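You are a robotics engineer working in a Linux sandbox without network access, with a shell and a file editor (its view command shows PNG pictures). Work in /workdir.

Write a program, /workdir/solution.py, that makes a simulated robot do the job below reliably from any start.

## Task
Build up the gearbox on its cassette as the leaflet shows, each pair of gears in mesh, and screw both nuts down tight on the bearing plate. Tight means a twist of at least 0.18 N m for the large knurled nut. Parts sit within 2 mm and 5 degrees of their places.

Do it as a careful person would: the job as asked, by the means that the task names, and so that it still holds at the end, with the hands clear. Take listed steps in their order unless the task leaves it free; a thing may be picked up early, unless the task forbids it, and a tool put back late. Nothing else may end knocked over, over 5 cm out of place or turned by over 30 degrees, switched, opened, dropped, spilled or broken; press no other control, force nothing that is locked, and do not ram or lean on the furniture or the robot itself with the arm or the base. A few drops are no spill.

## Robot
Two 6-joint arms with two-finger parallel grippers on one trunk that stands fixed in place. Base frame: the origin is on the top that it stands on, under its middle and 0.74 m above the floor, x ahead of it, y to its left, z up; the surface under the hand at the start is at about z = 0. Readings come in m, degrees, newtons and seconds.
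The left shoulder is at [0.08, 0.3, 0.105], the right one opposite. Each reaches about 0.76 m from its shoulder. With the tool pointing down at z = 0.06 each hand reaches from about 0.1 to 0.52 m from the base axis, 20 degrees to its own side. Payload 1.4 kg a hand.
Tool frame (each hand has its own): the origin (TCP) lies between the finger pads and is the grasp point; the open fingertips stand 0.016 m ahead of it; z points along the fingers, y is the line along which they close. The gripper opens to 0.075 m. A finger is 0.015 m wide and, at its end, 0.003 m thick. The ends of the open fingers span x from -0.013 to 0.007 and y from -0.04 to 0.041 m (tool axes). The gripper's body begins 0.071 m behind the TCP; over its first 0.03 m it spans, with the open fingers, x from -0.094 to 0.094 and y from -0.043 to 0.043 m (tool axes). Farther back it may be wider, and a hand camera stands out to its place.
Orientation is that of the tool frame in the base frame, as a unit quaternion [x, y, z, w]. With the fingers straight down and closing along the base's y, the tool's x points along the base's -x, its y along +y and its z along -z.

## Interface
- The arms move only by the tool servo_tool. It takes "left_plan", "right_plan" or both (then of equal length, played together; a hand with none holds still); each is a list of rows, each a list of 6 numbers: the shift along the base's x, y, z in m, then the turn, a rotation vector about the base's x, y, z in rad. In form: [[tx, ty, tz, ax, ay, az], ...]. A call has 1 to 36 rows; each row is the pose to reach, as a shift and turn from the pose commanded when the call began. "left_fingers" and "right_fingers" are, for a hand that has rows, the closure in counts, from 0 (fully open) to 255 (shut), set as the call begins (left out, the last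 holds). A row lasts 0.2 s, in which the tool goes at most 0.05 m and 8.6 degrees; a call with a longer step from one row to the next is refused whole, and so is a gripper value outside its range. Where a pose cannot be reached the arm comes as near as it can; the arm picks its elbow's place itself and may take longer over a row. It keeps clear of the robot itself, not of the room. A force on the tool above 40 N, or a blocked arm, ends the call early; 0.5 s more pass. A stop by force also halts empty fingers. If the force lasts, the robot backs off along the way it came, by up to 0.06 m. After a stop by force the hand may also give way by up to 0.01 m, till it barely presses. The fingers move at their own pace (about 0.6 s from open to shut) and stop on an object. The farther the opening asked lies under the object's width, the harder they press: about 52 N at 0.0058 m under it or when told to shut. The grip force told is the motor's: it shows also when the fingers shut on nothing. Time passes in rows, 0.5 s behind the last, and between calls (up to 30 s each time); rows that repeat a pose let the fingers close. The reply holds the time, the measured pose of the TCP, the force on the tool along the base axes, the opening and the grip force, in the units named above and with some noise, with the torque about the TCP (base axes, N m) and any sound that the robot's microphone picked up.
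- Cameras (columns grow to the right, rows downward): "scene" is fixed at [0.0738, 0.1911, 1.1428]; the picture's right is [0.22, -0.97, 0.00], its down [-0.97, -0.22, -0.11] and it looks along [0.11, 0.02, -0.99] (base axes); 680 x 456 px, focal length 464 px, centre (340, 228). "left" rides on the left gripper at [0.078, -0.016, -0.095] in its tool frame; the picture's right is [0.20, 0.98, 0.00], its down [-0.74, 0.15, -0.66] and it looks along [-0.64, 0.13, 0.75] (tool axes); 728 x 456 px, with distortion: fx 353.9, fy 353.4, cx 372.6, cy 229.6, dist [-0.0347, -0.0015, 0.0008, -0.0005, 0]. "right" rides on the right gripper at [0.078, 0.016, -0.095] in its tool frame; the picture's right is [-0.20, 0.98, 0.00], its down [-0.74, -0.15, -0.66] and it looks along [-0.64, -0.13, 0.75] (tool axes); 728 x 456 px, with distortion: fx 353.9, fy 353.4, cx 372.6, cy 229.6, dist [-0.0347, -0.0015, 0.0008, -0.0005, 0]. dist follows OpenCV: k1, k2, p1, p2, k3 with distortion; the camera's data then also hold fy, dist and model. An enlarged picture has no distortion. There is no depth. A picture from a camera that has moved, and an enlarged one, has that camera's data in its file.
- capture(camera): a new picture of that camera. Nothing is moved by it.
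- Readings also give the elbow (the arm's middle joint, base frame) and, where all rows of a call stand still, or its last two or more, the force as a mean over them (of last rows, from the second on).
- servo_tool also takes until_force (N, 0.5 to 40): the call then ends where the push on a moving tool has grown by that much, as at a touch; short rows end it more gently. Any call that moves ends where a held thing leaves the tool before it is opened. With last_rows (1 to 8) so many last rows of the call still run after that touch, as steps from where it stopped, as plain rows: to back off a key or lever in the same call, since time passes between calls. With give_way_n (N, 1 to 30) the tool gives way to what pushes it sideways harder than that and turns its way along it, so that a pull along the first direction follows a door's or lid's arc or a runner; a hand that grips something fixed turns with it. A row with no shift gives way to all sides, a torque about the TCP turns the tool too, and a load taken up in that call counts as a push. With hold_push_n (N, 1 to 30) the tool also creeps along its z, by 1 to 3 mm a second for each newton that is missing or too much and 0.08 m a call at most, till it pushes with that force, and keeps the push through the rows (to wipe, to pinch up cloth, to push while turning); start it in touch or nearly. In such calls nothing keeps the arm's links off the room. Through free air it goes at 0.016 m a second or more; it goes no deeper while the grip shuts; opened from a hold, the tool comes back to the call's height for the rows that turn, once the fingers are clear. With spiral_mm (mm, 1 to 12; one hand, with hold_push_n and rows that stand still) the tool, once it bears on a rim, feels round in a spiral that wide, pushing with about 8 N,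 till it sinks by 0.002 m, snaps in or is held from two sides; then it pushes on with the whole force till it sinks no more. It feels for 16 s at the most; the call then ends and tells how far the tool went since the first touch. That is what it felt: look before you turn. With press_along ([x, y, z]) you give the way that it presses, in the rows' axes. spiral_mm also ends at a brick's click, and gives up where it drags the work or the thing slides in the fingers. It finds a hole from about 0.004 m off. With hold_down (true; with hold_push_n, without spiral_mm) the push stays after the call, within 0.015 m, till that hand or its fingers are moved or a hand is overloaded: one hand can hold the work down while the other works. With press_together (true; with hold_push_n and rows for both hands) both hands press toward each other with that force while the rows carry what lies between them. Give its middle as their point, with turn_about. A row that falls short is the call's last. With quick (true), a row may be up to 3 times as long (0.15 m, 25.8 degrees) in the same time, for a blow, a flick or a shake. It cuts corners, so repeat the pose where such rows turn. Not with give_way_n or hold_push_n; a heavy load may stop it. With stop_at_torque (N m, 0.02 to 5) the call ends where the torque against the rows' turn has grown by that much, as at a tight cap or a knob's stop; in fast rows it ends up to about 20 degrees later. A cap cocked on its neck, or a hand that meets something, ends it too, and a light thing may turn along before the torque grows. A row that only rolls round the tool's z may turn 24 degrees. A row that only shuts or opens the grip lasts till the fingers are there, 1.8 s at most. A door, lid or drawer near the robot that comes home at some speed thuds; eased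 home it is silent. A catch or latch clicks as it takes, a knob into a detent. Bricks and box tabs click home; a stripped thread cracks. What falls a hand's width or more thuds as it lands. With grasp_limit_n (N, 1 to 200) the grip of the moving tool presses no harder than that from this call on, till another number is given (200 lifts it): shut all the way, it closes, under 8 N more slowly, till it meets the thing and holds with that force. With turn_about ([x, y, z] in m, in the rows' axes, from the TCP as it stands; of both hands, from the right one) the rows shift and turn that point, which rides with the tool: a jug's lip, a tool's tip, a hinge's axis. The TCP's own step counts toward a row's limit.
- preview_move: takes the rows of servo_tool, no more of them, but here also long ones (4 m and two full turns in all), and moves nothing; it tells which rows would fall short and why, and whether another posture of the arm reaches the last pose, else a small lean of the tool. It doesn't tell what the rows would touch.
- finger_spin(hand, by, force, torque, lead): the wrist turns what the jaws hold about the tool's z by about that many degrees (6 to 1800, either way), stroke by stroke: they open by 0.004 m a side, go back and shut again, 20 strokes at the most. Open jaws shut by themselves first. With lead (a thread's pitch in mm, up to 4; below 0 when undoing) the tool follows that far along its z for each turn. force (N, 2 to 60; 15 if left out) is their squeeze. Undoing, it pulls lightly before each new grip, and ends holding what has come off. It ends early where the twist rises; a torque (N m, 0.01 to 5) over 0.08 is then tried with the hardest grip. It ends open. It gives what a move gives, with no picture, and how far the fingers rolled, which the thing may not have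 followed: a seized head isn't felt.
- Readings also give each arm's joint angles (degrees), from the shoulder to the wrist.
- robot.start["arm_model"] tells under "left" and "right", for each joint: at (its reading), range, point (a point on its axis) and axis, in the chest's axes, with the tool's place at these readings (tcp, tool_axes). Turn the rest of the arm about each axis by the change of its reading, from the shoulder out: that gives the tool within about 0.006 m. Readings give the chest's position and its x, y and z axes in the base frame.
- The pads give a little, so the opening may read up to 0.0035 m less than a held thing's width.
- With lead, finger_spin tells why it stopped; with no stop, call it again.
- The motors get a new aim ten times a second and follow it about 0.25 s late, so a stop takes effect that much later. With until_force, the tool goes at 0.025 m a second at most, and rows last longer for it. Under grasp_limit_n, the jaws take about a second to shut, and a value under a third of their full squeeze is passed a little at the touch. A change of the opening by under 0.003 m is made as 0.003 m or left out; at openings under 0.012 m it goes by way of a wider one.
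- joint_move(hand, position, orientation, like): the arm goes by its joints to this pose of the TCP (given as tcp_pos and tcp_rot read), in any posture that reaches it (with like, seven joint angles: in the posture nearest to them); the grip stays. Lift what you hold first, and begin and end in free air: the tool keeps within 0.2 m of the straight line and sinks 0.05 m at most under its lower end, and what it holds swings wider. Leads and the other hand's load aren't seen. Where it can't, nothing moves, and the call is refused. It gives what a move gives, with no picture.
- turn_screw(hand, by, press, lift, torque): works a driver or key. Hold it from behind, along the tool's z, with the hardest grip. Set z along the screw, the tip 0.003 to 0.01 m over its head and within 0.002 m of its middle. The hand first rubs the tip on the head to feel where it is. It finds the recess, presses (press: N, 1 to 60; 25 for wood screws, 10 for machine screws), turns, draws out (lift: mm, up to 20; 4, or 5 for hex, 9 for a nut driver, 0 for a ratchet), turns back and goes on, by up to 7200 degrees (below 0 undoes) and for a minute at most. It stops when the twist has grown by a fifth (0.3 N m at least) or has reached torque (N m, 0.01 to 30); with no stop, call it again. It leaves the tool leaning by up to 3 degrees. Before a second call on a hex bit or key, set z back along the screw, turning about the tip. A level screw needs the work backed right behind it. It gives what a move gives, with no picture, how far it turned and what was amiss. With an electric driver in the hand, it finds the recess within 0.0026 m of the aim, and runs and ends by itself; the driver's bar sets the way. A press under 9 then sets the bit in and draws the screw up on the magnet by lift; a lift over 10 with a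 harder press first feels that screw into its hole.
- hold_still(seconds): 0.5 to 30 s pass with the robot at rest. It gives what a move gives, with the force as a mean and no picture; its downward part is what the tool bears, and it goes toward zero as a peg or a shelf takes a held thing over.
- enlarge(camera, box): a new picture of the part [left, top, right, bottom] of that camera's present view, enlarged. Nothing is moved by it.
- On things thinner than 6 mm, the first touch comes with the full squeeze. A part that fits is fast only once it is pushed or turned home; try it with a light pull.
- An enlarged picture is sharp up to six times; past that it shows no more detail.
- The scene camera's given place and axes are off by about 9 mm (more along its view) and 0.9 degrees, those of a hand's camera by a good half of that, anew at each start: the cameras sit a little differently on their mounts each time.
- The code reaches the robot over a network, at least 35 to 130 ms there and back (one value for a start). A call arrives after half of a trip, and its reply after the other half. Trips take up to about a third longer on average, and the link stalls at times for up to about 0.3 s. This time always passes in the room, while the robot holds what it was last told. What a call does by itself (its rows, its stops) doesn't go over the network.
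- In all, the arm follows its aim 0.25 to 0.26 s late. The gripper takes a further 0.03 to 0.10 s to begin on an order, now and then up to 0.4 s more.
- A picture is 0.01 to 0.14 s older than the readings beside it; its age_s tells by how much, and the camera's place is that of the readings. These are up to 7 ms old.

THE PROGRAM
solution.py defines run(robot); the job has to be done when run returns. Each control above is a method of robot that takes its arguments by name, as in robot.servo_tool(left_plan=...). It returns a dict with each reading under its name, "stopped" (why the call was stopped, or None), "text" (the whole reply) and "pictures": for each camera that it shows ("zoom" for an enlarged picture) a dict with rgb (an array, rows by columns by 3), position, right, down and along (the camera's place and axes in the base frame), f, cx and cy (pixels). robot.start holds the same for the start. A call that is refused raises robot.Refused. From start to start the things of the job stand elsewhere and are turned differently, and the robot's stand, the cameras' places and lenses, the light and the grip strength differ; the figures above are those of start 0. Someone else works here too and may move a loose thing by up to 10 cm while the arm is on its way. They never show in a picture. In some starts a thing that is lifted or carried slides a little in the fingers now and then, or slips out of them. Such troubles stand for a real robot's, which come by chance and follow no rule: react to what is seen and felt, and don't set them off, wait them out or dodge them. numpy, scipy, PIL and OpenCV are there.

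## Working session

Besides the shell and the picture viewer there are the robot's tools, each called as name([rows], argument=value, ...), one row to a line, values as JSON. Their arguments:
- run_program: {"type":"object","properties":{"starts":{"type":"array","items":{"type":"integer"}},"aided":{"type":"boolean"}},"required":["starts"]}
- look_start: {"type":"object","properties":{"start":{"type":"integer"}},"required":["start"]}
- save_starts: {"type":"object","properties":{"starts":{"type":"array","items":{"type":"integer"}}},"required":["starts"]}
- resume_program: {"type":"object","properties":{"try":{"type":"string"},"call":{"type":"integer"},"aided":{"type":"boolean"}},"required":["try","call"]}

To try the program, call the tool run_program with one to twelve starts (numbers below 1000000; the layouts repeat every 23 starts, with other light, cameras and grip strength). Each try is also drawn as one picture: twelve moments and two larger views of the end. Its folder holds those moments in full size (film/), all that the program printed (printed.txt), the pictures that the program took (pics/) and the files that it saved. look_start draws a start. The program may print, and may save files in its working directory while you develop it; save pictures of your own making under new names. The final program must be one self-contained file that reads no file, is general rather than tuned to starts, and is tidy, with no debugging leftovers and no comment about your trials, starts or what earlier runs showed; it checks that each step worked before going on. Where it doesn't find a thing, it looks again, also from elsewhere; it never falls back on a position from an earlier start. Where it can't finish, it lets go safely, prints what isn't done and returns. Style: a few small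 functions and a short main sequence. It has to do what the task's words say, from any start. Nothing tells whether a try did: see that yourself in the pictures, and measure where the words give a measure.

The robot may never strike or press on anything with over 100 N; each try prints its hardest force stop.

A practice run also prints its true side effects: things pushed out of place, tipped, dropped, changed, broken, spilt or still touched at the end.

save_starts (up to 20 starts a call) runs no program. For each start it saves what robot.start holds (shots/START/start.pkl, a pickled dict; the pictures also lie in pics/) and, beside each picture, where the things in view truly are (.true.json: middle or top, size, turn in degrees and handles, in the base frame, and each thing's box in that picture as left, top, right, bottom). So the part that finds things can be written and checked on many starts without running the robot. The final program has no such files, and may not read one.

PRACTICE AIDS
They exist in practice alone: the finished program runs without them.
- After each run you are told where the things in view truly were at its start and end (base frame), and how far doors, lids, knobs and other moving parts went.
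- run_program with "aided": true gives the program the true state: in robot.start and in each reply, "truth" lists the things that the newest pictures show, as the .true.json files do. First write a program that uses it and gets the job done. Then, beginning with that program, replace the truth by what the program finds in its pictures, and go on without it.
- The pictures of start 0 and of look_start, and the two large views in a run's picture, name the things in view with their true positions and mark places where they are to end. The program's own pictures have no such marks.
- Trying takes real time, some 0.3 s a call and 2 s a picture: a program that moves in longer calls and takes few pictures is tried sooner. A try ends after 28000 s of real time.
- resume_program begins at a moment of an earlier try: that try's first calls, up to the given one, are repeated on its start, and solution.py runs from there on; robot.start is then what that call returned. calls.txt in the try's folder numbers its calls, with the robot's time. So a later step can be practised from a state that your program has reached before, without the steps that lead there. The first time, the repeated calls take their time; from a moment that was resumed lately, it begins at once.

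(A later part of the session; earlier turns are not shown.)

run_program(starts=[154,177,200,223,246,269,156,159,158,181])

```text
start 154: the program ran to its end; ended at 1377 s after 806 calls; force stops 0; side effects: none; picture: runs/049_start154/film.png
truly, at the start (base frame, m): ball bearing middle [0.138, -0.472, 0.005], turned -8.0 degrees; ball bearing middle [0.4, 0.086, 0.005], turned -53.0 degrees; input shaft middle [0.009, -0.169, 0.054], turned 59.0 degrees; output shaft middle [0.383, -0.19, 0.059], turned -80.0 degrees; white banded output gear middle [0.161, -0.318, 0.01], turned 99.0 degrees; yellow banded output gear middle [0.195, -0.635, 0.01], turned 162.0 degrees; yellow banded input gear middle [0.335, -0.044, 0.01], turned 175.0 degrees; red banded input gear middle [0.249, -0.121, 0.01], turned 116.0 degrees; blue banded output gear middle [0.298, -0.681, 0.01], turned -47.0 degrees; blue banded input gear middle [0.164, -0.176, 0.01], turned 94.0 degrees; bearing plate middle [0.332, -0.514, 0.006], turned 33.0 degrees; large knurled nut middle [0.379, -0.373, 0.008], turned 54.0 degrees; large knurled nut middle [0.024, -0.418, 0.008], turned -45.0 degrees; ignition holder middle [0.327, 0.198, 0.007], turned -90.0 degrees; shaft block middle [0.378, -0.164, 0.012], turned -80.0 degrees; fuse panel leaflet middle [0.541, 0.388, 0.133], turned -90.0 degrees
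truly, at the end (base frame, m): ball bearing middle [0.262, -0.269, 0.023], turned -4.0 degrees; input shaft middle [0.262, -0.269, 0.063], turned -70.0 degrees; output shaft middle [0.262, -0.315, 0.063], turned -105.0 degrees; white banded output gear middle [0.262, -0.315, 0.04], turned -175.0 degrees; yellow banded output gear middle [0.262, -0.315, 0.059], turned -120.0 degrees; yellow banded input gear middle [0.262, -0.269, 0.059], turned 110.0 degrees; red banded output gear middle [0.262, -0.315, 0.078], turned -46.0 degrees; red banded input gear middle [0.262, -0.269, 0.078], turned 62.0 degrees; blue banded output gear middle [0.262, -0.315, 0.097], turned 4.0 degrees; blue banded input gear middle [0.262, -0.269, 0.097], turned 71.0 degrees; bearing plate middle [0.262, -0.296, 0.113], turned -90.0 degrees; large knurled nut middle [0.262, -0.226, 0.126], turned 57.0 degrees; large knurled nut middle [0.262, -0.366, 0.126], turned 32.0 degrees
bearing: the part is not where it was; trying again
nut: the wrist feels a twist of 0.45 N m
nut: the wrist feels a twist of 0.46 N m
All parts are in their places, and both nuts are tight.

start 177: the program ran to its end; ended at 2895 s after 1252 calls; force stops 0; side effects: none; picture: runs/049_start177/film.png
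truly, at the start (base frame, m): ball bearing middle [0.138, -0.472, 0.005], turned -8.0 degrees; ball bearing middle [0.4, 0.086, 0.005], turned -53.0 degrees; input shaft middle [0.009, -0.169, 0.054], turned 59.0 degrees; output shaft middle [0.383, -0.19, 0.059], turned -80.0 degrees; white banded output gear middle [0.161, -0.318, 0.01], turned 99.0 degrees; yellow banded output gear middle [0.195, -0.635, 0.01], turned 162.0 degrees; yellow banded input gear middle [0.335, -0.044, 0.01], turned 175.0 degrees; red banded input gear middle [0.249, -0.121, 0.01], turned 116.0 degrees; blue banded output gear middle [0.298, -0.681, 0.01], turned -47.0 degrees; blue banded input gear middle [0.164, -0.176, 0.01], turned 94.0 degrees; bearing plate middle [0.332, -0.514, 0.006], turned 33.0 degrees; large knurled nut middle [0.379, -0.373, 0.008], turned 54.0 degrees; large knurled nut middle [0.024, -0.418, 0.008], turned -45.0 degrees; ignition module middle [0.327, 0.198, 0.031], turned -90.0 degrees; ignition holder middle [0.327, 0.198, 0.007], turned -90.0 degrees; shaft block middle [0.378, -0.164, 0.012], turned -80.0 degrees
truly, at the end (base frame, m): ball bearing middle [0.262, -0.315, 0.023], turned 117.0 degrees; ball bearing middle [0.262, -0.269, 0.023], turned -10.0 degrees; input shaft middle [0.203, -0.254, 0.022], turned -100.0 degrees; output shaft middle [0.383, -0.19, 0.059], turned -80.0 degrees; white banded output gear middle [0.161, -0.318, 0.01], turned 99.0 degrees; red banded input gear middle [0.249, -0.121, 0.01], turned 116.0 degrees; blue banded output gear middle [0.298, -0.681, 0.01], turned -47.0 degrees; blue banded input gear middle [0.164, -0.176, 0.01], turned 94.0 degrees; bearing plate middle [0.332, -0.514, 0.006], turned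 33.0 degrees; large knurled nut middle [0.379, -0.373, 0.008], turned 54.0 degrees; large knurled nut middle [0.024, -0.418, 0.008], turned -45.0 degrees
bearing: the part is not where it was; trying again
input shaft: the part was not found; trying again
input shaft: the part was not found; trying again
input shaft: the right arm was stopped on its way (stopped in row 5 (right hand): the held thing left the tool; the commanded pose is now the measured one); trying again
input shaft: no grasp was found; trying again
input shaft: no grasp was found; trying again
input shaft: no grasp was found; trying again
input shaft: no grasp was found; trying again
input shaft: no grasp was found; trying again
input shaft: no grasp was found; trying again
Stopped at input shaft: too many tries. Not done: input shaft, output shaft, white output gear, yellow output gear, yellow input gear, red output gear, red input gear, blue output gear, blue input gear, plate, nut, nut.

start 200: the program ran to its end; ended at 1377 s after 805 calls; force stops 0; side effects: none; picture: runs/049_start200/film.png
truly, at the start (base frame, m): ball bearing middle [0.138, -0.472, 0.005], turned -8.0 degrees; ball bearing middle [0.4, 0.086, 0.005], turned -53.0 degrees; input shaft middle [0.009, -0.169, 0.054], turned 59.0 degrees; output shaft middle [0.383, -0.19, 0.059], turned -80.0 degrees; white banded output gear middle [0.161, -0.318, 0.01], turned 99.0 degrees; yellow banded output gear middle [0.195, -0.635, 0.01], turned 162.0 degrees; yellow banded input gear middle [0.335, -0.044, 0.01], turned 175.0 degrees; red banded input gear middle [0.249, -0.121, 0.01], turned 116.0 degrees; blue banded output gear middle [0.298, -0.681, 0.01], turned -47.0 degrees; blue banded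 input gear middle [0.164, -0.176, 0.01], turned 94.0 degrees; bearing plate middle [0.332, -0.514, 0.006], turned 33.0 degrees; large knurled nut middle [0.379, -0.373, 0.008], turned 54.0 degrees; large knurled nut middle [0.024, -0.418, 0.008], turned -45.0 degrees; ignition module middle [0.327, 0.198, 0.031], turned -90.0 degrees; ignition holder middle [0.327, 0.198, 0.007], turned -90.0 degrees; shaft block middle [0.378, -0.164, 0.012], turned -80.0 degrees
truly, at the end (base frame, m): ball bearing middle [0.262, -0.269, 0.023], turned -14.0 degrees; input shaft middle [0.262, -0.269, 0.063], turned -72.0 degrees; output shaft middle [0.262, -0.315, 0.063], turned -104.0 degrees; white banded output gear middle [0.262, -0.315, 0.04], turned -139.0 degrees; yellow banded output gear middle [0.262, -0.315, 0.059], turned -123.0 degrees; yellow banded input gear middle [0.262, -0.269, 0.059], turned 118.0 degrees; red banded output gear middle [0.262, -0.315, 0.078], turned -45.0 degrees; red banded input gear middle [0.262, -0.269, 0.078], turned 64.0 degrees; blue banded output gear middle [0.262, -0.315, 0.097], turned 5.0 degrees; blue banded input gear middle [0.262, -0.269, 0.097], turned 72.0 degrees; bearing plate middle [0.262, -0.296, 0.113], turned -90.0 degrees; large knurled nut middle [0.262, -0.226, 0.126], turned 58.0 degrees; large knurled nut middle [0.262, -0.366, 0.126], turned 28.0 degrees
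nut: the wrist feels a twist of 0.46 N m
nut: the wrist feels a twist of 0.05 N m
nut: the wrist feels a twist of 0.54 N m
All parts are in their places, and both nuts are tight.

start 223: the program ran to its end; ended at 1354 s after 888 calls; force stops 0; side effects: none; picture: runs/049_start223/film.png
truly, at the start (base frame, m): ball bearing middle [0.138, -0.472, 0.005], turned -8.0 degrees; ball bearing middle [0.4, 0.086, 0.005], turned -53.0 degrees; input shaft middle [0.009, -0.169, 0.054], turned 59.0 degrees; output shaft middle [0.383, -0.19, 0.059], turned -80.0 degrees; white banded output gear middle [0.161, -0.318, 0.01], turned 99.0 degrees; yellow banded output gear middle [0.195, -0.635, 0.01], turned 162.0 degrees; yellow banded input gear middle [0.335, -0.044, 0.01], turned 175.0 degrees; red banded input gear middle [0.249, -0.121, 0.01], turned 116.0 degrees; blue banded output gear middle [0.298, -0.681, 0.01], turned -47.0 degrees; blue banded input gear middle [0.164, -0.176, 0.01], turned 94.0 degrees; bearing plate middle [0.332, -0.514, 0.006], turned 33.0 degrees; large knurled nut middle [0.379, -0.373, 0.008], turned 54.0 degrees; large knurled nut middle [0.024, -0.418, 0.008], turned -45.0 degrees; ignition module middle [0.327, 0.198, 0.031], turned -90.0 degrees; ignition holder middle [0.327, 0.198, 0.007], turned -90.0 degrees; shaft block middle [0.378, -0.164, 0.012], turned -80.0 degrees
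truly, at the end (base frame, m): ball bearing middle [0.262, -0.269, 0.023], turned -13.0 degrees; input shaft middle [0.262, -0.269, 0.063], turned -101.0 degrees; output shaft middle [0.262, -0.315, 0.063], turned -99.0 degrees; white banded output gear middle [0.262, -0.315, 0.04], turned -174.0 degrees; yellow banded output gear middle [0.262, -0.315, 0.059], turned -112.0 degrees; yellow banded input gear middle [0.262, -0.269, 0.059], turned 117.0 degrees; red banded output gear middle [0.262, -0.315, 0.078], turned -48.0 degrees; red banded input gear middle [0.262, -0.269, 0.078], turned 65.0 degrees; blue banded output gear middle [0.262, -0.315, 0.097], turned 4.0 degrees; blue banded input gear middle [0.262, -0.269, 0.097], turned 71.0 degrees; bearing plate middle [0.262, -0.296, 0.113], turned -90.0 degrees; large knurled nut middle [0.262, -0.226, 0.126], turned 57.0 degrees; large knurled nut middle [0.262, -0.366, 0.126], turned 70.0 degrees
bearing: the part is not where it was; trying again
nut: the wrist feels a twist of 0.47 N m
nut: the right arm could not reach; trying again
nut: the right arm could not reach; trying again
nut: the wrist feels a twist of 0.46 N m
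All parts are in their places, and both nuts are tight.

start 246: the program ran to its end; ended at 1240 s after 778 calls; force stops 0; side effects: none; picture: runs/049_start246/film.png
truly, at the start (base frame, m): ball bearing middle [0.4, 0.086, 0.005], turned -53.0 degrees; input shaft middle [0.009, -0.169, 0.054], turned 59.0 degrees; output shaft middle [0.383, -0.19, 0.059], turned -80.0 degrees; white banded output gear middle [0.161, -0.318, 0.01], turned 99.0 degrees; yellow banded output gear middle [0.195, -0.635, 0.01], turned 162.0 degrees; yellow banded input gear middle [0.335, -0.044, 0.01], turned 175.0 degrees; red banded output gear middle [0.203, -0.475, 0.01], turned -92.0 degrees; red banded input gear middle [0.249, -0.121, 0.01], turned 116.0 degrees; blue banded input gear middle [0.164, -0.176, 0.01], turned 94.0 degrees; bearing plate middle [0.332, -0.514, 0.006], turned 33.0 degrees; large knurled nut middle [0.379, -0.373, 0.008], turned 54.0 degrees; ignition module middle [0.327, 0.198, 0.031], turned -90.0 degrees; ignition holder middle [0.327, 0.198, 0.007], turned -90.0 degrees; shaft block middle [0.378, -0.164, 0.012], turned -80.0 degrees; fuse panel leaflet middle [0.541, 0.388, 0.133], turned -90.0 degrees; gearbox leaflet middle [0.561, -0.229, 0.133], turned -94.0 degrees
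truly, at the end (base frame, m): ball bearing middle [0.262, -0.269, 0.023], turned -14.0 degrees; input shaft middle [0.262, -0.269, 0.063], turned -72.0 degrees; output shaft middle [0.262, -0.315, 0.063], turned -103.0 degrees; white banded output gear middle [0.262, -0.315, 0.04], turned 176.0 degrees; yellow banded output gear middle [0.262, -0.315, 0.059], turned -121.0 degrees; red banded output gear middle [0.262, -0.315, 0.078], turned -48.0 degrees; blue banded output gear middle [0.262, -0.315, 0.097], turned 1.0 degrees; bearing plate middle [0.262, -0.296, 0.113], turned -90.0 degrees; large knurled nut middle [0.262, -0.366, 0.126], turned 29.0 degrees
bearing: the part is not where it was; trying again
nut: the wrist feels a twist of 0.56 N m
nut: the wrist feels a twist of 0.62 N m
All parts are in their places, and both nuts are tight.

start 269: the program ran to its end; ended at 1375 s after 891 calls; force stops 0; side effects: none; picture: runs/049_start269/film.png
truly, at the start (base frame, m): ball bearing middle [0.138, -0.472, 0.005], turned -8.0 degrees; ball bearing middle [0.4, 0.086, 0.005], turned -53.0 degrees; input shaft middle [0.009, -0.169, 0.054], turned 59.0 degrees; output shaft middle [0.383, -0.19, 0.059], turned -80.0 degrees; white banded output gear middle [0.161, -0.318, 0.01], turned 99.0 degrees; yellow banded output gear middle [0.195, -0.635, 0.01], turned 162.0 degrees; yellow banded input gear middle [0.335, -0.044, 0.01], turned 175.0 degrees; red banded input gear middle [0.249, -0.121, 0.01], turned 116.0 degrees; blue banded output gear middle [0.298, -0.681, 0.01], turned -47.0 degrees; blue banded input gear middle [0.164, -0.176, 0.01], turned 94.0 degrees; bearing plate middle [0.332, -0.514, 0.006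], turned 33.0 degrees; large knurled nut middle [0.379, -0.373, 0.008], turned 54.0 degrees; large knurled nut middle [0.024, -0.418, 0.008], turned -45.0 degrees; ignition module middle [0.327, 0.198, 0.031], turned -90.0 degrees; ignition holder middle [0.327, 0.198, 0.007], turned -90.0 degrees; shaft block middle [0.378, -0.164, 0.012], turned -80.0 degrees
truly, at the end (base frame, m): ball bearing middle [0.262, -0.269, 0.023], turned -14.0 degrees; input shaft middle [0.262, -0.269, 0.063], turned -68.0 degrees; output shaft middle [0.262, -0.315, 0.063], turned -109.0 degrees; white banded output gear middle [0.262, -0.315, 0.04], turned 175.0 degrees; yellow banded output gear middle [0.262, -0.315, 0.059], turned -133.0 degrees; red banded output gear middle [0.262, -0.315, 0.078], turned -45.0 degrees; blue banded output gear middle [0.262, -0.315, 0.097], turned 23.0 degrees; blue banded input gear middle [0.262, -0.269, 0.097], turned 70.0 degrees; bearing plate middle [0.262, -0.296, 0.113], turned -90.0 degrees; large knurled nut middle [0.262, -0.226, 0.126], turned 66.0 degrees; large knurled nut middle [0.262, -0.366, 0.126], turned -23.0 degrees
yellow output gear: the part is not where it was; trying again
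nut: the wrist feels a twist of 0.38 N m
nut: the right arm could not reach; trying again
nut: the right arm could not reach; trying again
nut: the wrist feels a twist of 0.35 N m
All parts are in their places, and both nuts are tight.

start 156: the program ran to its end; ended at 1186 s after 682 calls; force stops 0; side effects: none; picture: runs/049_start156/film.png
truly, at the start (base frame, m): ball bearing middle [0.419, -0.262, 0.005], turned -48.0 degrees; ball bearing middle [0.311, -0.097, 0.005], turned 45.0 degrees; input shaft middle [0.49, -0.282, 0.054], turned -169.0 degrees; output shaft middle [0.463, -0.095, 0.059], turned -88.0 degrees; white banded output gear middle [0.383, -0.404, 0.01], turned -89.0 degrees; yellow banded output gear middle [0.2, -0.276, 0.01], turned 111.0 degrees; yellow banded input gear middle [0.247, -0.08, 0.01], turned -89.0 degrees; red banded input gear middle [0.328, 0.116, 0.01], turned 8.0 degrees; blue banded output gear middle [0.174, -0.542, 0.01], turned 149.0 degrees; blue banded input gear middle [0.14, -0.082, 0.01], turned -101.0 degrees; bearing plate middle [0.355, -0.545, 0.006], turned 60.0 degrees; large knurled nut middle [0.126, -0.208, 0.008], turned -28.0 degrees; large knurled nut middle [0.42, -0.186, 0.008], turned 46.0 degrees; ignition module middle [0.377, 0.248, 0.031], turned -90.0 degrees; ignition holder middle [0.377, 0.248, 0.007], turned -90.0 degrees; blue relay middle [0.294, 0.208, 0.022], turned -90.0 degrees
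truly, at the end (base frame, m): ball bearing middle [0.312, -0.219, 0.023], turned -126.0 degrees; input shaft middle [0.312, -0.219, 0.063], turned -144.0 degrees; output shaft middle [0.312, -0.265, 0.063], turned -93.0 degrees; white banded output gear middle [0.312, -0.265, 0.04], turned 50.0 degrees; yellow banded output gear middle [0.312, -0.265, 0.059], turned 155.0 degrees; yellow banded input gear middle [0.312, -0.219, 0.059], turned -65.0 degrees; red banded output gear middle [0.312, -0.265, 0.078], turned 65.0 degrees; red banded input gear middle [0.312, -0.219, 0.078], turned -3.0 degrees; blue banded output gear middle [0.312, -0.265, 0.097], turned -132.0 degrees; blue banded input gear middle [0.312, -0.219, 0.097], turned -166.0 degrees; bearing plate middle [0.312, -0.246, 0.113], turned -90.0 degrees; large knurled nut middle [0.312, -0.176, 0.126], turned -122.0 degrees; large knurled nut middle [0.312, -0.316, 0.126], turned 8.0 degrees
white output gear: the part is not where it was; trying again
nut: the wrist feels a twist of 0.52 N m
nut: the wrist feels a twist of 0.47 N m
All parts are in their places, and both nuts are tight.

start 159: the program ran to its end; ended at 1266 s after 704 calls; force stops 0; side effects: none; picture: runs/049_start159/film.png
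truly, at the start (base frame, m): ball bearing middle [0.428, -0.232, 0.005], turned -87.0 degrees; ball bearing middle [0.417, -0.139, 0.005], turned -19.0 degrees; input shaft middle [0.35, 0.088, 0.054], turned -149.0 degrees; output shaft middle [0.467, -0.045, 0.059], turned -84.0 degrees; white banded output gear middle [0.434, -0.599, 0.01], turned 10.0 degrees; yellow banded output gear middle [0.19, -0.401, 0.01], turned 122.0 degrees; yellow banded input gear middle [0.134, -0.108, 0.01], turned -73.0 degrees; red banded output gear middle [0.441, -0.505, 0.01], turned -22.0 degrees; red banded input gear middle [0.167, -0.218, 0.01], turned 96.0 degrees; blue banded output gear middle [0.218, -0.621, 0.01], turned -161.0 degrees; blue banded input gear middle [0.194, -0.306, 0.01], turned 41.0 degrees; bearing plate middle [0.374, -0.403, 0.006], turned 15.0 degrees; large knurled nut middle [0.235, -0.03, 0.008], turned 134.0 degrees; large knurled nut middle [0.357, -0.087, 0.008], turned -65.0 degrees; ignition module middle [0.377, 0.248, 0.031], turned -90.0 degrees; ignition holder middle [0.377, 0.248, 0.007], turned -90.0 degrees
truly, at the end (base frame, m): ball bearing middle [0.312, -0.219, 0.023], turned -138.0 degrees; input shaft middle [0.312, -0.219, 0.063], turned 143.0 degrees; output shaft middle [0.312, -0.265, 0.063], turned -101.0 degrees; white banded output gear middle [0.312, -0.265, 0.04], turned -171.0 degrees; yellow banded output gear middle [0.312, -0.265, 0.059], turned -170.0 degrees; yellow banded input gear middle [0.312, -0.219, 0.059], turned -123.0 degrees; red banded output gear middle [0.312, -0.265, 0.078], turned 18.0 degrees; red banded input gear middle [0.312, -0.219, 0.078], turned 89.0 degrees; blue banded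 output gear middle [0.312, -0.265, 0.097], turned -89.0 degrees; blue banded input gear middle [0.312, -0.219, 0.097], turned 110.0 degrees; bearing plate middle [0.312, -0.246, 0.113], turned -90.0 degrees; large knurled nut middle [0.312, -0.176, 0.126], turned 44.0 degrees; large knurled nut middle [0.312, -0.316, 0.126], turned -166.0 degrees
input shaft: the part is not in the fingers; trying again
white output gear: the right arm was stopped on its way (stopped in row 18 (right hand): the held thing left the tool; the commanded pose is now the measured one); trying again
nut: the wrist feels a twist of 0.36 N m
nut: the wrist feels a twist of 0.13 N m
nut: the wrist feels a twist of 0.39 N m
All parts are in their places, and both nuts are tight.

start 158: the program ran to its end; ended at 1157 s after 634 calls; force stops 0; side effects: none; picture: runs/049_start158/film.png
truly, at the start (base frame, m): ball bearing middle [0.354, 0.496, 0.005], turned 67.0 degrees; ball bearing middle [0.146, 0.089, 0.005], turned -94.0 degrees; input shaft middle [0.44, 0.318, 0.054], turned 131.0 degrees; output shaft middle [0.415, 0.198, 0.059], turned -102.0 degrees; white banded output gear middle [0.335, -0.114, 0.01], turned -95.0 degrees; yellow banded output gear middle [0.341, -0.283, 0.01], turned 163.0 degrees; yellow banded input gear middle [0.423, 0.408, 0.01], turned 69.0 degrees; red banded output gear middle [0.192, 0.017, 0.01], turned -43.0 degrees; red banded input gear middle [0.25, 0.255, 0.01], turned -23.0 degrees; blue banded output gear middle [0.197, -0.073, 0.01], turned -118.0 degrees; blue banded input gear middle [0.295, 0.331, 0.01], turned 102.0 degrees; bearing plate middle [0.452, 0.034, 0.006], turned -58.0 degrees; large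 knurled nut middle [0.204, 0.34, 0.008], turned 140.0 degrees; large knurled nut middle [0.196, 0.103, 0.008], turned 99.0 degrees; shaft block middle [0.42, 0.225, 0.012], turned -102.0 degrees; gearbox leaflet middle [0.631, 0.108, 0.133], turned -90.0 degrees
truly, at the end (base frame, m): ball bearing middle [0.312, 0.085, 0.023], turned 137.0 degrees; ball bearing middle [0.312, 0.131, 0.023], turned -69.0 degrees; input shaft middle [0.312, 0.131, 0.063], turned 82.0 degrees; output shaft middle [0.312, 0.085, 0.063], turned -127.0 degrees; white banded output gear middle [0.312, 0.085, 0.04], turned -115.0 degrees; yellow banded output gear middle [0.312, 0.085, 0.059], turned -149.0 degrees; yellow banded input gear middle [0.312, 0.131, 0.059], turned -30.0 degrees; red banded output gear middle [0.312, 0.085, 0.078], turned -17.0 degrees; red banded input gear middle [0.312, 0.131, 0.078], turned -55.0 degrees; blue banded output gear middle [0.312, 0.085, 0.097], turned -86.0 degrees; blue banded input gear middle [0.312, 0.131, 0.097], turned 63.0 degrees; bearing plate middle [0.312, 0.104, 0.113], turned -90.0 degrees; large knurled nut middle [0.312, 0.034, 0.126], turned -23.0 degrees; large knurled nut middle [0.312, 0.174, 0.126], turned 47.0 degrees
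nut: the wrist feels a twist of 0.49 N m
nut: the wrist feels a twist of 0.42 N m
All parts are in their places, and both nuts are tight.

start 181: the program ran to its end; ended at 1183 s after 680 calls; force stops 0; side effects: none; picture: runs/049_start181/film.png
truly, at the start (base frame, m): ball bearing middle [0.354, 0.496, 0.005], turned 67.0 degrees; ball bearing middle [0.146, 0.089, 0.005], turned -94.0 degrees; input shaft middle [0.44, 0.318, 0.054], turned 131.0 degrees; output shaft middle [0.415, 0.198, 0.059], turned -102.0 degrees; white banded output gear middle [0.335, -0.114, 0.01], turned -95.0 degrees; yellow banded output gear middle [0.341, -0.283, 0.01], turned 163.0 degrees; yellow banded input gear middle [0.423, 0.408, 0.01], turned 69.0 degrees; red banded output gear middle [0.192, 0.017, 0.01], turned -43.0 degrees; red banded input gear middle [0.25, 0.255, 0.01], turned -23.0 degrees; blue banded output gear middle [0.197, -0.073, 0.01], turned -118.0 degrees; blue banded input gear middle [0.295, 0.331, 0.01], turned 102.0 degrees; bearing plate middle [0.452, 0.034, 0.006], turned -58.0 degrees; large knurled nut middle [0.204, 0.34, 0.008], turned 140.0 degrees; large knurled nut middle [0.196, 0.103, 0.008], turned 99.0 degrees; shaft block middle [0.42, 0.225, 0.012], turned -102.0 degrees; gearbox leaflet middle [0.631, 0.108, 0.133], turned -90.0 degrees
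truly, at the end (base frame, m): ball bearing middle [0.312, 0.085, 0.023], turned 137.0 degrees; input shaft middle [0.312, 0.131, 0.063], turned 94.0 degrees; output shaft middle [0.312, 0.085, 0.063], turned -127.0 degrees; white banded output gear middle [0.312, 0.085, 0.04], turned -108.0 degrees; yellow banded output gear middle [0.312, 0.085, 0.059], turned -141.0 degrees; yellow banded input gear middle [0.312, 0.131, 0.059], turned -23.0 degrees; red banded output gear middle [0.312, 0.085, 0.078], turned -23.0 degrees; blue banded output gear middle [0.312, 0.085, 0.097], turned -117.0 degrees; blue banded input gear middle [0.312, 0.131, 0.097], turned 62.0 degrees; bearing plate middle [0.312, 0.104, 0.113], turned -90.0 degrees; large knurled nut middle [0.312, 0.034, 0.126], turned -23.0 degrees; large knurled nut middle [0.312, 0.174, 0.126], turned 51.0 degrees
blue output gear: the left arm was stopped on its way (stopped in row 4 (left hand): the held thing left the tool; the commanded pose is now the measured one); trying again
nut: the wrist feels a twist of 0.47 N m
nut: the wrist feels a twist of 0.42 N m
All parts are in their places, and both nuts are tight.
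```

```bash
cd /workdir && ls && wc -l src/*
```

```text
build.py
dev
kin0.py
layouts.pkl
lg.sh
mont.py
old
pics
runs
shots
solution.py
src
start0
sub.py
tools_layouts.py
view
  113 src/a_geom.py
  246 src/b_vision.py
   96 src/c_parts.py
  163 src/d_arm.py
  173 src/e_plan.py
  199 src/f_bench.py
  196 src/g_find.py
  365 src/h_work.py
   24 src/t_drop.py
   47 src/t_flip.py
   18 src/t_probe.py
   66 src/x_dev.py
 1706 total
```

```bash
cd /workdir && cat src/h_work.py
```

```text
from g_find import *


# ---------------------------------------------------------------- choosing the next carry

def place_of(bench, part):
    stop = Stop(part, raised(bench.cassette @ part.place, part.short), placed=True)
    if part.shape is NUT:
        plan_stroke(bench.arms[0], part, stop, bench.obstacles(bench.arms[0], part))
    return stop


def whereabouts(bench, part):
    return Stop(part, part.pose, taking=True, placed=norm(delta(part.pose, bench.cassette @ part.place)[:2]) < .008)


def roomy(bench, part, W, margin):
    hull = apply(W, part.shape.hull())
    return gaps(np.c_[hull, np.full(len(hull), margin)], bench.solids(part) + [(STAND, np.eye(4))]).min() > 0


def free_spots(bench, part):
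    """Random poses on the table, well clear of everything, at which the part may be put down."""
    spots = DICE.uniform([.12, min(bench.span), 0], [.42, max(bench.span), 2 * np.pi], (400, 3))
    rest = min(part.shape.rests, key=lambda rest: abs(tilt_of(rest) - tilt_of(part.pose)))
    return (W for W in (flat(x, y, 0, yaw) @ rest for x, y, yaw in spots) if roomy(bench, part, W, .025))


def righted(bench, part, W):
    """Stops for a tumbled part from which it tips upright; a nut that is upside down is first laid on its side."""
    rest, (x, y, _) = part.shape.lying(30 * DEG), apply(W, part.shape.middle())
    if tilt_of(W) > 135 * DEG:
        rest = part.shape.rests[1] if part.shape is NUT else raised(part.shape.lying(66 * DEG), .072 - part.width / 2)
    outward = np.arctan2(y - .3 * bench.arms[0].side, x - .06)
    poses = [flat(x, y, 0, outward + yaw * DEG) @ rest for yaw in range(0, 360, 60)]
    return [Stop(part, V) for V in poses if roomy(bench, part, flat(x, y), .015)]


def choose(bench, part):
    """The next carry: (arm, grasp, the part's yaw, stop). It leads on toward the part's place, or to a new grasp."""
    def onward(start):
        stops = righted(bench, part, start.pose) if part.tumbled else [place]
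        carries = [(*plan_carry(main, part, start, stop, things), main, stop) for stop in stops]
        return cheapest([(np.inf, None, None, None, None)] + carries)

    part.choose_grip()
    main, start, place = bench.arms[0], whereabouts(bench, part), place_of(bench, part)
    things = bench.obstacles(main, part)
    least = plan_carry(main, part, place, place, things)[0] / 2 if upright(part.pose) else 0
    best, toll = onward(start), 2 * part.set_downs ** 2
    for arm in bench.arms:
        toll += 20 if 'shaft' in part.name and upright(part.pose) else 3
        if best[0] <= least + toll + 1 or plan_carry(arm, part, start, start, bench.obstacles(arm, part))[1] is None:
            continue
        calibrate(bench, arm)
        for count, W in enumerate(free_spots(bench, part)):
            if best[0] < least + toll + 1 + count / 15 or count > 60:
                break
            spot = Stop(part, W)
            cost, G, yaw = plan_carry(arm, part, start, spot, bench.obstacles(arm, part))
            if cost + toll < best[0]:
                best = cheapest([best, (cost + toll + onward(Stop(part, W, taking=True))[0], G, yaw, arm, spot)])
    cost, G, yaw, arm, stop = best
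    if G is None:
        part.pose = None
        raise Setback('no grasp was found')
    log('choose', part.name, arm.name, 'cost %.1f lean %.0f' % (cost, np.arccos(-G[2, 2]) / DEG), 'placed' if stop.placed else stop.pose[:2, 3])  # DEV
    return arm, G, yaw, stop


# ---------------------------------------------------------------- taking and carrying

def holding(arm):
    return arm.width > .006


def grip(arm, part):
    """Shut the fingers on a part; if their opening is not its width, let go again."""
    arm.wait(5, 0)
    if abs(arm.width - part.width + .001) > .004:
        arm.wait(3, max(part.opening(), arm.width + RELEASE_BY))
        raise Setback('the fingers have missed their grip')


def in_hand(arm):
    """Look how the part sits in the fingers."""
    if not holding(arm):
        raise Setback('the part is not in the fingers')
    (part, H), T = arm.load, arm.tool()
    picture, long = look_at(arm, part.shape, T @ H), part.shape.size().max() > .1
    guesses = [T @ pose(rot([0, pivot * DEG, 0])) @ H for pivot in (range(-16, 17, 2) if long else [0])]
    slid = slide([picture], part.shape, guesses, lattice((.01, 0, .01), .001) @ T[:3, :3].T)
    spread = np.kron(np.eye(2), T[:3, :3]) * [.002, .0007, .002, .015, .04, .02 if part.shape is PLATE else .001]
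    W, _, score = max((fit([picture], part.shape, guess, spread @ spread.T) for guess in (T @ H, slid)),
                      key=lambda found: found[2] - 10 * norm(delta(found[0], T @ H)[:3]))
    log('in hand', round(score, 2), mmdeg(delta(inv(T) @ W, H))); show('hand ' + part.name, picture, (part.shape, W))  # DEV
    if score > .35:
        arm.load = part, inv(T) @ W


def take(bench, arm, part, G, yaw):
    """Go over the part, look at it and round it again, grasp it and lift it."""
    stop = whereabouts(bench, part)
    bench.travel(arm, arm.joints(raised(spun(stop.pose, yaw) @ G, stop.lift)), stop.opening)
    picture = look_at(arm, part.shape, part.pose, bench.solids(part), .05)
    W, score = locate(picture, part.shape, [part.pose], lattice((.015, .015, 0), .001), .001)
    log('found', round(score, 2), mmdeg(delta(W, part.pose))); show('take ' + part.name, picture, (part.shape, W))  # DEV
    part.pose = W if score > (.45 if upright(W) else .33) else None
    notice(bench, arm)
    if part.pose is not W:
        raise Setback('the part is not where it was')
    stop.pose, stop.yaws, T = W, [yaw], spun(W, yaw) @ G
    if best_yaw(arm, part, stop, G, bench.obstacles(arm, part))[1] is None:
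        raise Setback('the part needs another grasp')
    try:
        arm.go(raised(T, stop.lift))
        arm.settle(T, (.01, .004))
        grip(arm, part)
        arm.load = part, inv(G)
    finally:
        arm.go(raised(T, stop.lift))
    in_hand(arm)


def hover(bench, arm, stop):
    """Carry the held part over a stop; gives its pose there, turned as suits the arm."""
    for _ in range(4):
        part, H = arm.load
        _, yaw = best_yaw(arm, part, stop, inv(H), bench.obstacles(arm))
        if yaw is None:
            break
        bench.travel(arm, arm.joints(raised(spun(stop.pose, yaw), stop.lift) @ inv(H)))
        in_hand(arm)
        if norm(delta(arm.load[1], H) * [1, 1, 1, .05, .05, .05]) < .005:
            return spun(stop.pose, yaw)
    raise Setback('the part sits badly in the fingers')


def release(arm):
    part, _ = arm.load
    arm.relax()
    arm.wait(3, part.width + RELEASE_BY)
    arm.load = None


def set_down(bench, arm, stop):
    W = hover(bench, arm, stop)
    part, H = arm.load
    try:
        arm.settle(raised(W, part.entry * stop.placed + .002) @ inv(H))
        arm.go(raised(W, -.004) @ inv(H), .003)
        release(arm)
        part.pose, part.set_downs = W if upright(part.pose) else None, part.set_downs + 1
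    finally:
        arm.go(raised(W, stop.lift) @ inv(H))


# ---------------------------------------------------------------- fitting

TIGHT = .18 + .12  # N m: the twist asked for, and what the wrist's friction adds to its reading
# Heights over a gear's place and twists that work its teeth in between those of its mate.
MESH = [(.006, 0), (.004, 0), (.002, .5), (0, 1), (-.001, 1), (-.002, .5), (-.003, 0), (-.004, -.5), (-.005, -1),
        (-.005, -1), (-.006, -.5), (-.007, 0), (-.008, .5), (-.008, .5), (-.008, -.2), (-.008, 0)]


def move_load(arm, poses, **options):
    """Lead the held part through poses; gives the height at which it has come to rest."""
    _, H = arm.load
    if arm.follow([W @ inv(H) for W in poses], **options) and not holding(arm):
        raise Setback('the part has left the fingers')
    return (arm.tool() @ H)[2, 3]


def stir(arm, W, limit):
    """Lead the held part round W in widening circles; tells whether it has sunk below the height limit."""
    for radius in np.arange(1.5, 6) * MM:
        log('stir', radius, round((arm.tool() @ arm.load[1])[2, 3] - limit, 4))  # DEV
        if move_load(arm, [flat(*shift) @ W for shift in circle(0, 0, radius, 0, 10)] + [W]) < limit:
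            return True
    return False


def lower(arm, goal):
    """Let the held part down to goal, stirring where it sticks and twisting a gear into mesh; tells if it got there."""
    part, H = arm.load
    here, gear = part.entry, 'gear' in part.name
    overlap = max(0, part.tip - apply(inv(H), FINGER[2] * MM)[2]) if part.short else 0
    for h in [*np.arange(part.entry - .008, .009, -.017), .009 if gear else -.005]:
        way = line(raised(goal, here), raised(goal, h), .003)
        here, limit = h, goal[2, 3] + max(h + .005, .0025 + overlap)
        if (move_load(arm, way) > limit or part.short) and not stir(arm, way[-1], limit):
            return False
    for side in (1, -1, 1) * gear:
        left = move_load(arm, [spun(raised(goal, h), side * twist * MESH_TWIST) for h, twist in MESH]) - goal[2, 3]
        log('mesh', round(left, 4))  # DEV
        if left < .0035:
            return True
    return not gear


def turn(arm, W, G, yaw, **options):
    """Turn the hand about the axis of a nut at W, till it has the grasp G of it at that yaw."""
    now = (yaw_of(inv(W) @ arm.tool() @ inv(G)) - 1) % (-2 * np.pi) + 1
    return arm.follow([spun(W, a) @ G for a in np.linspace(now, yaw, int(abs(yaw - now) / .12) + 2)], **options)


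def catch_thread(arm, goal, angle):
    """Set the held nut on its stud and give it a first stroke; tells whether it then resists a light pull."""
    nut, H = arm.load
    pressed = raised(goal, nut.entry - .004)
    move_load(arm, line(raised(goal, nut.entry), pressed, .002))
    turn(arm, pressed, inv(H), angle, stop_at_torque=.25)
    T = arm.tool()
    arm.follow([raised(T, h) for h in (0, .002, .004, .006)])
    caught = (arm.tool() - T)[2, 3] < .003 and holding(arm)
    log('pull', round((T @ H - goal)[2, 3], 4), round((arm.tool() - T)[2, 3], 4))  # DEV
    if caught:
        arm.relax()
        arm.wait(3, nut.width + REGRIP_BY)
    turn(arm, raised(goal, nut.entry + .004 * (not caught)), inv(H), 0)
    return caught


def insert(bench, arm, stop):
    """Put the held part on the assembly, let go and lift the hand."""
    part, _ = arm.load
    for _ in range(3):
        W = hover(bench, arm, stop)
        goal, G = sight_assembly(bench, arm) @ inv(bench.cassette) @ W, inv(arm.load[1])
        try:
            arm.settle(raised(goal, part.entry + .002) @ G)
            if catch_thread(arm, goal, *stop.swing) if part.shape is NUT else lower(arm, goal):
                return release(arm)
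        finally:
            arm.follow(line(arm.tool(), raised(goal, stop.lift) @ G, .008) + [raised(goal, stop.lift) @ G] * 2)
    raise Setback('the part does not go in')


def tighten(arm, axis):
    """Twist the held nut on as hard as the fingers can, and let go; tells whether the wrist felt it to be tight."""
    T, twists = arm.tool(), []
    for angle in np.arange(2, 21, 2) * DEG:
        arm.follow([spun(axis, -angle) @ inv(axis) @ T] * 2)
        twists.append(abs(arm.reply[arm.name + '_torque'][2]))
    log('tighten', twists)  # DEV
    arm.relax()
    twist = np.mean(sorted(twists)[-4:])
    print('nut: the wrist feels a twist of %.2f N m' % twist)
    return twist > TIGHT


def screw(bench, arm, nut):
    """Run a nut that sits on its stud down, stroke by stroke; tells whether it has become tight."""
    stop = place_of(bench, nut)
    (angle,), G = stop.swing, grasp(nut, *stop.leans, *stop.yaws)
    bench.travel(arm, arm.joints(raised(stop.pose, stop.lift) @ G), nut.width + REGRIP_BY)
    goal, height = sight_assembly(bench, arm) @ nut.place, np.clip((nut.pose - stop.pose)[2, 3], 0, nut.entry)
    step = PITCH * MM * -angle / (2 * np.pi)
    try:
        arm.settle(raised(goal, height) @ G, (.012, .005))
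        for _ in range(int(1.3 * nut.entry / step)):
            grip(arm, nut)
            log('stroke', round(height, 4), mmdeg(delta(arm.tool(), raised(goal, height) @ G)))  # DEV
            tight = turn(arm, raised(goal, height), G, angle, stop_at_torque=.25) and tighten(arm, goal)
            height = max(0, height - step)
            arm.wait(3, nut.width + REGRIP_BY)
            turn(arm, raised(goal, height), G, 0)
            if tight:
                return True
        return False
    finally:
        arm.wait(3, nut.width + REGRIP_BY)
        arm.follow(line(arm.tool(), raised(goal, stop.lift) @ G, .008) + [raised(goal, stop.lift) @ G] * 2)


# ---------------------------------------------------------------- the job

def recover(bench):
    """After a setback: put a held part back where it was taken from, or note that it is lost."""
    arm = bench.busy
    if arm and arm.load:
        part, _ = arm.load
        arm.wait()
        if holding(arm):
            set_down(bench, arm, whereabouts(bench, part))
        else:
            arm.load, part.pose = None, None


def advance(bench, part):
    """One carry of a part; tells whether it then is in its place."""
    if part.pose is None:
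        search(bench, [part], bench.busy.tool()[:3, 3])
    if part.pose is None:
        raise Setback('the part was not found')
    if part.shape is NUT and whereabouts(bench, part).placed:
        arm = bench.arms[0]
        fast = screw(bench, arm, part)
    else:
        arm, G, yaw, stop = choose(bench, part)
        take(bench, arm, part, G, yaw)
        if not stop.placed:
            set_down(bench, arm, stop)
            return False
        insert(bench, arm, stop)
        fast = part.shape is not NUT
    part.pose = None
    height = check_seat(bench, arm, part)
    return fast and height is not None and height < .003


def insist(bench, what, step, *things):
    """Repeat a step till it tells of success, getting over setbacks on the way."""
    checkpoint(bench, what)  # DEV
    for arm in bench.arms:
        arm.mishaps = []
    for _ in range(10):
        try:
            recover(bench)
            if step(bench, *things):
                return
        except (Setback, bench.arms[0].robot.Refused) as why:
            print('%s: %s; trying again' % (what, why))
            log('SETBACK', why)  # DEV
            for arm in bench.arms:
                arm.mishaps.append(arm.q)
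    raise Setback('%s: too many tries' % what)


def survey(bench):
    """Find the cassette, calibrate the nearer arm on it, and look for the leaflet and all parts."""
    if bench.cassette is None:
        find_cassette(bench)
    pictures = calibrate(bench, bench.arms[0])
    if not bench.furniture:
        find_leaflet(bench, pictures)
    search(bench, bench.loose)
    bench.surveyed = True
    return True


def clear_hands(bench):
    bench.park()
    return True


def run(robot):
    robot = Counted(robot)  # DEV
    if robot.start['t'] > 1: return resumed(robot)  # DEV
    bench = Bench(robot)
    try:
        for arm in bench.arms:
            wake(arm)
        insist(bench, 'survey', survey)
        for part in list(bench.loose):
            insist(bench, part.name, advance, part)
            bench.add(part)
        print('All parts are in their places, and both nuts are tight.')
    except (Setback, robot.Refused) as why:
        print('Stopped at %s. Not done: %s.' % (why, ', '.join(part.name for part in bench.loose)))
    try:
        insist(bench, 'parking', clear_hands)
    except Setback as why:
        print('Stopped at %s.' % why)
    checkpoint(bench, 'END')  # DEV
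```

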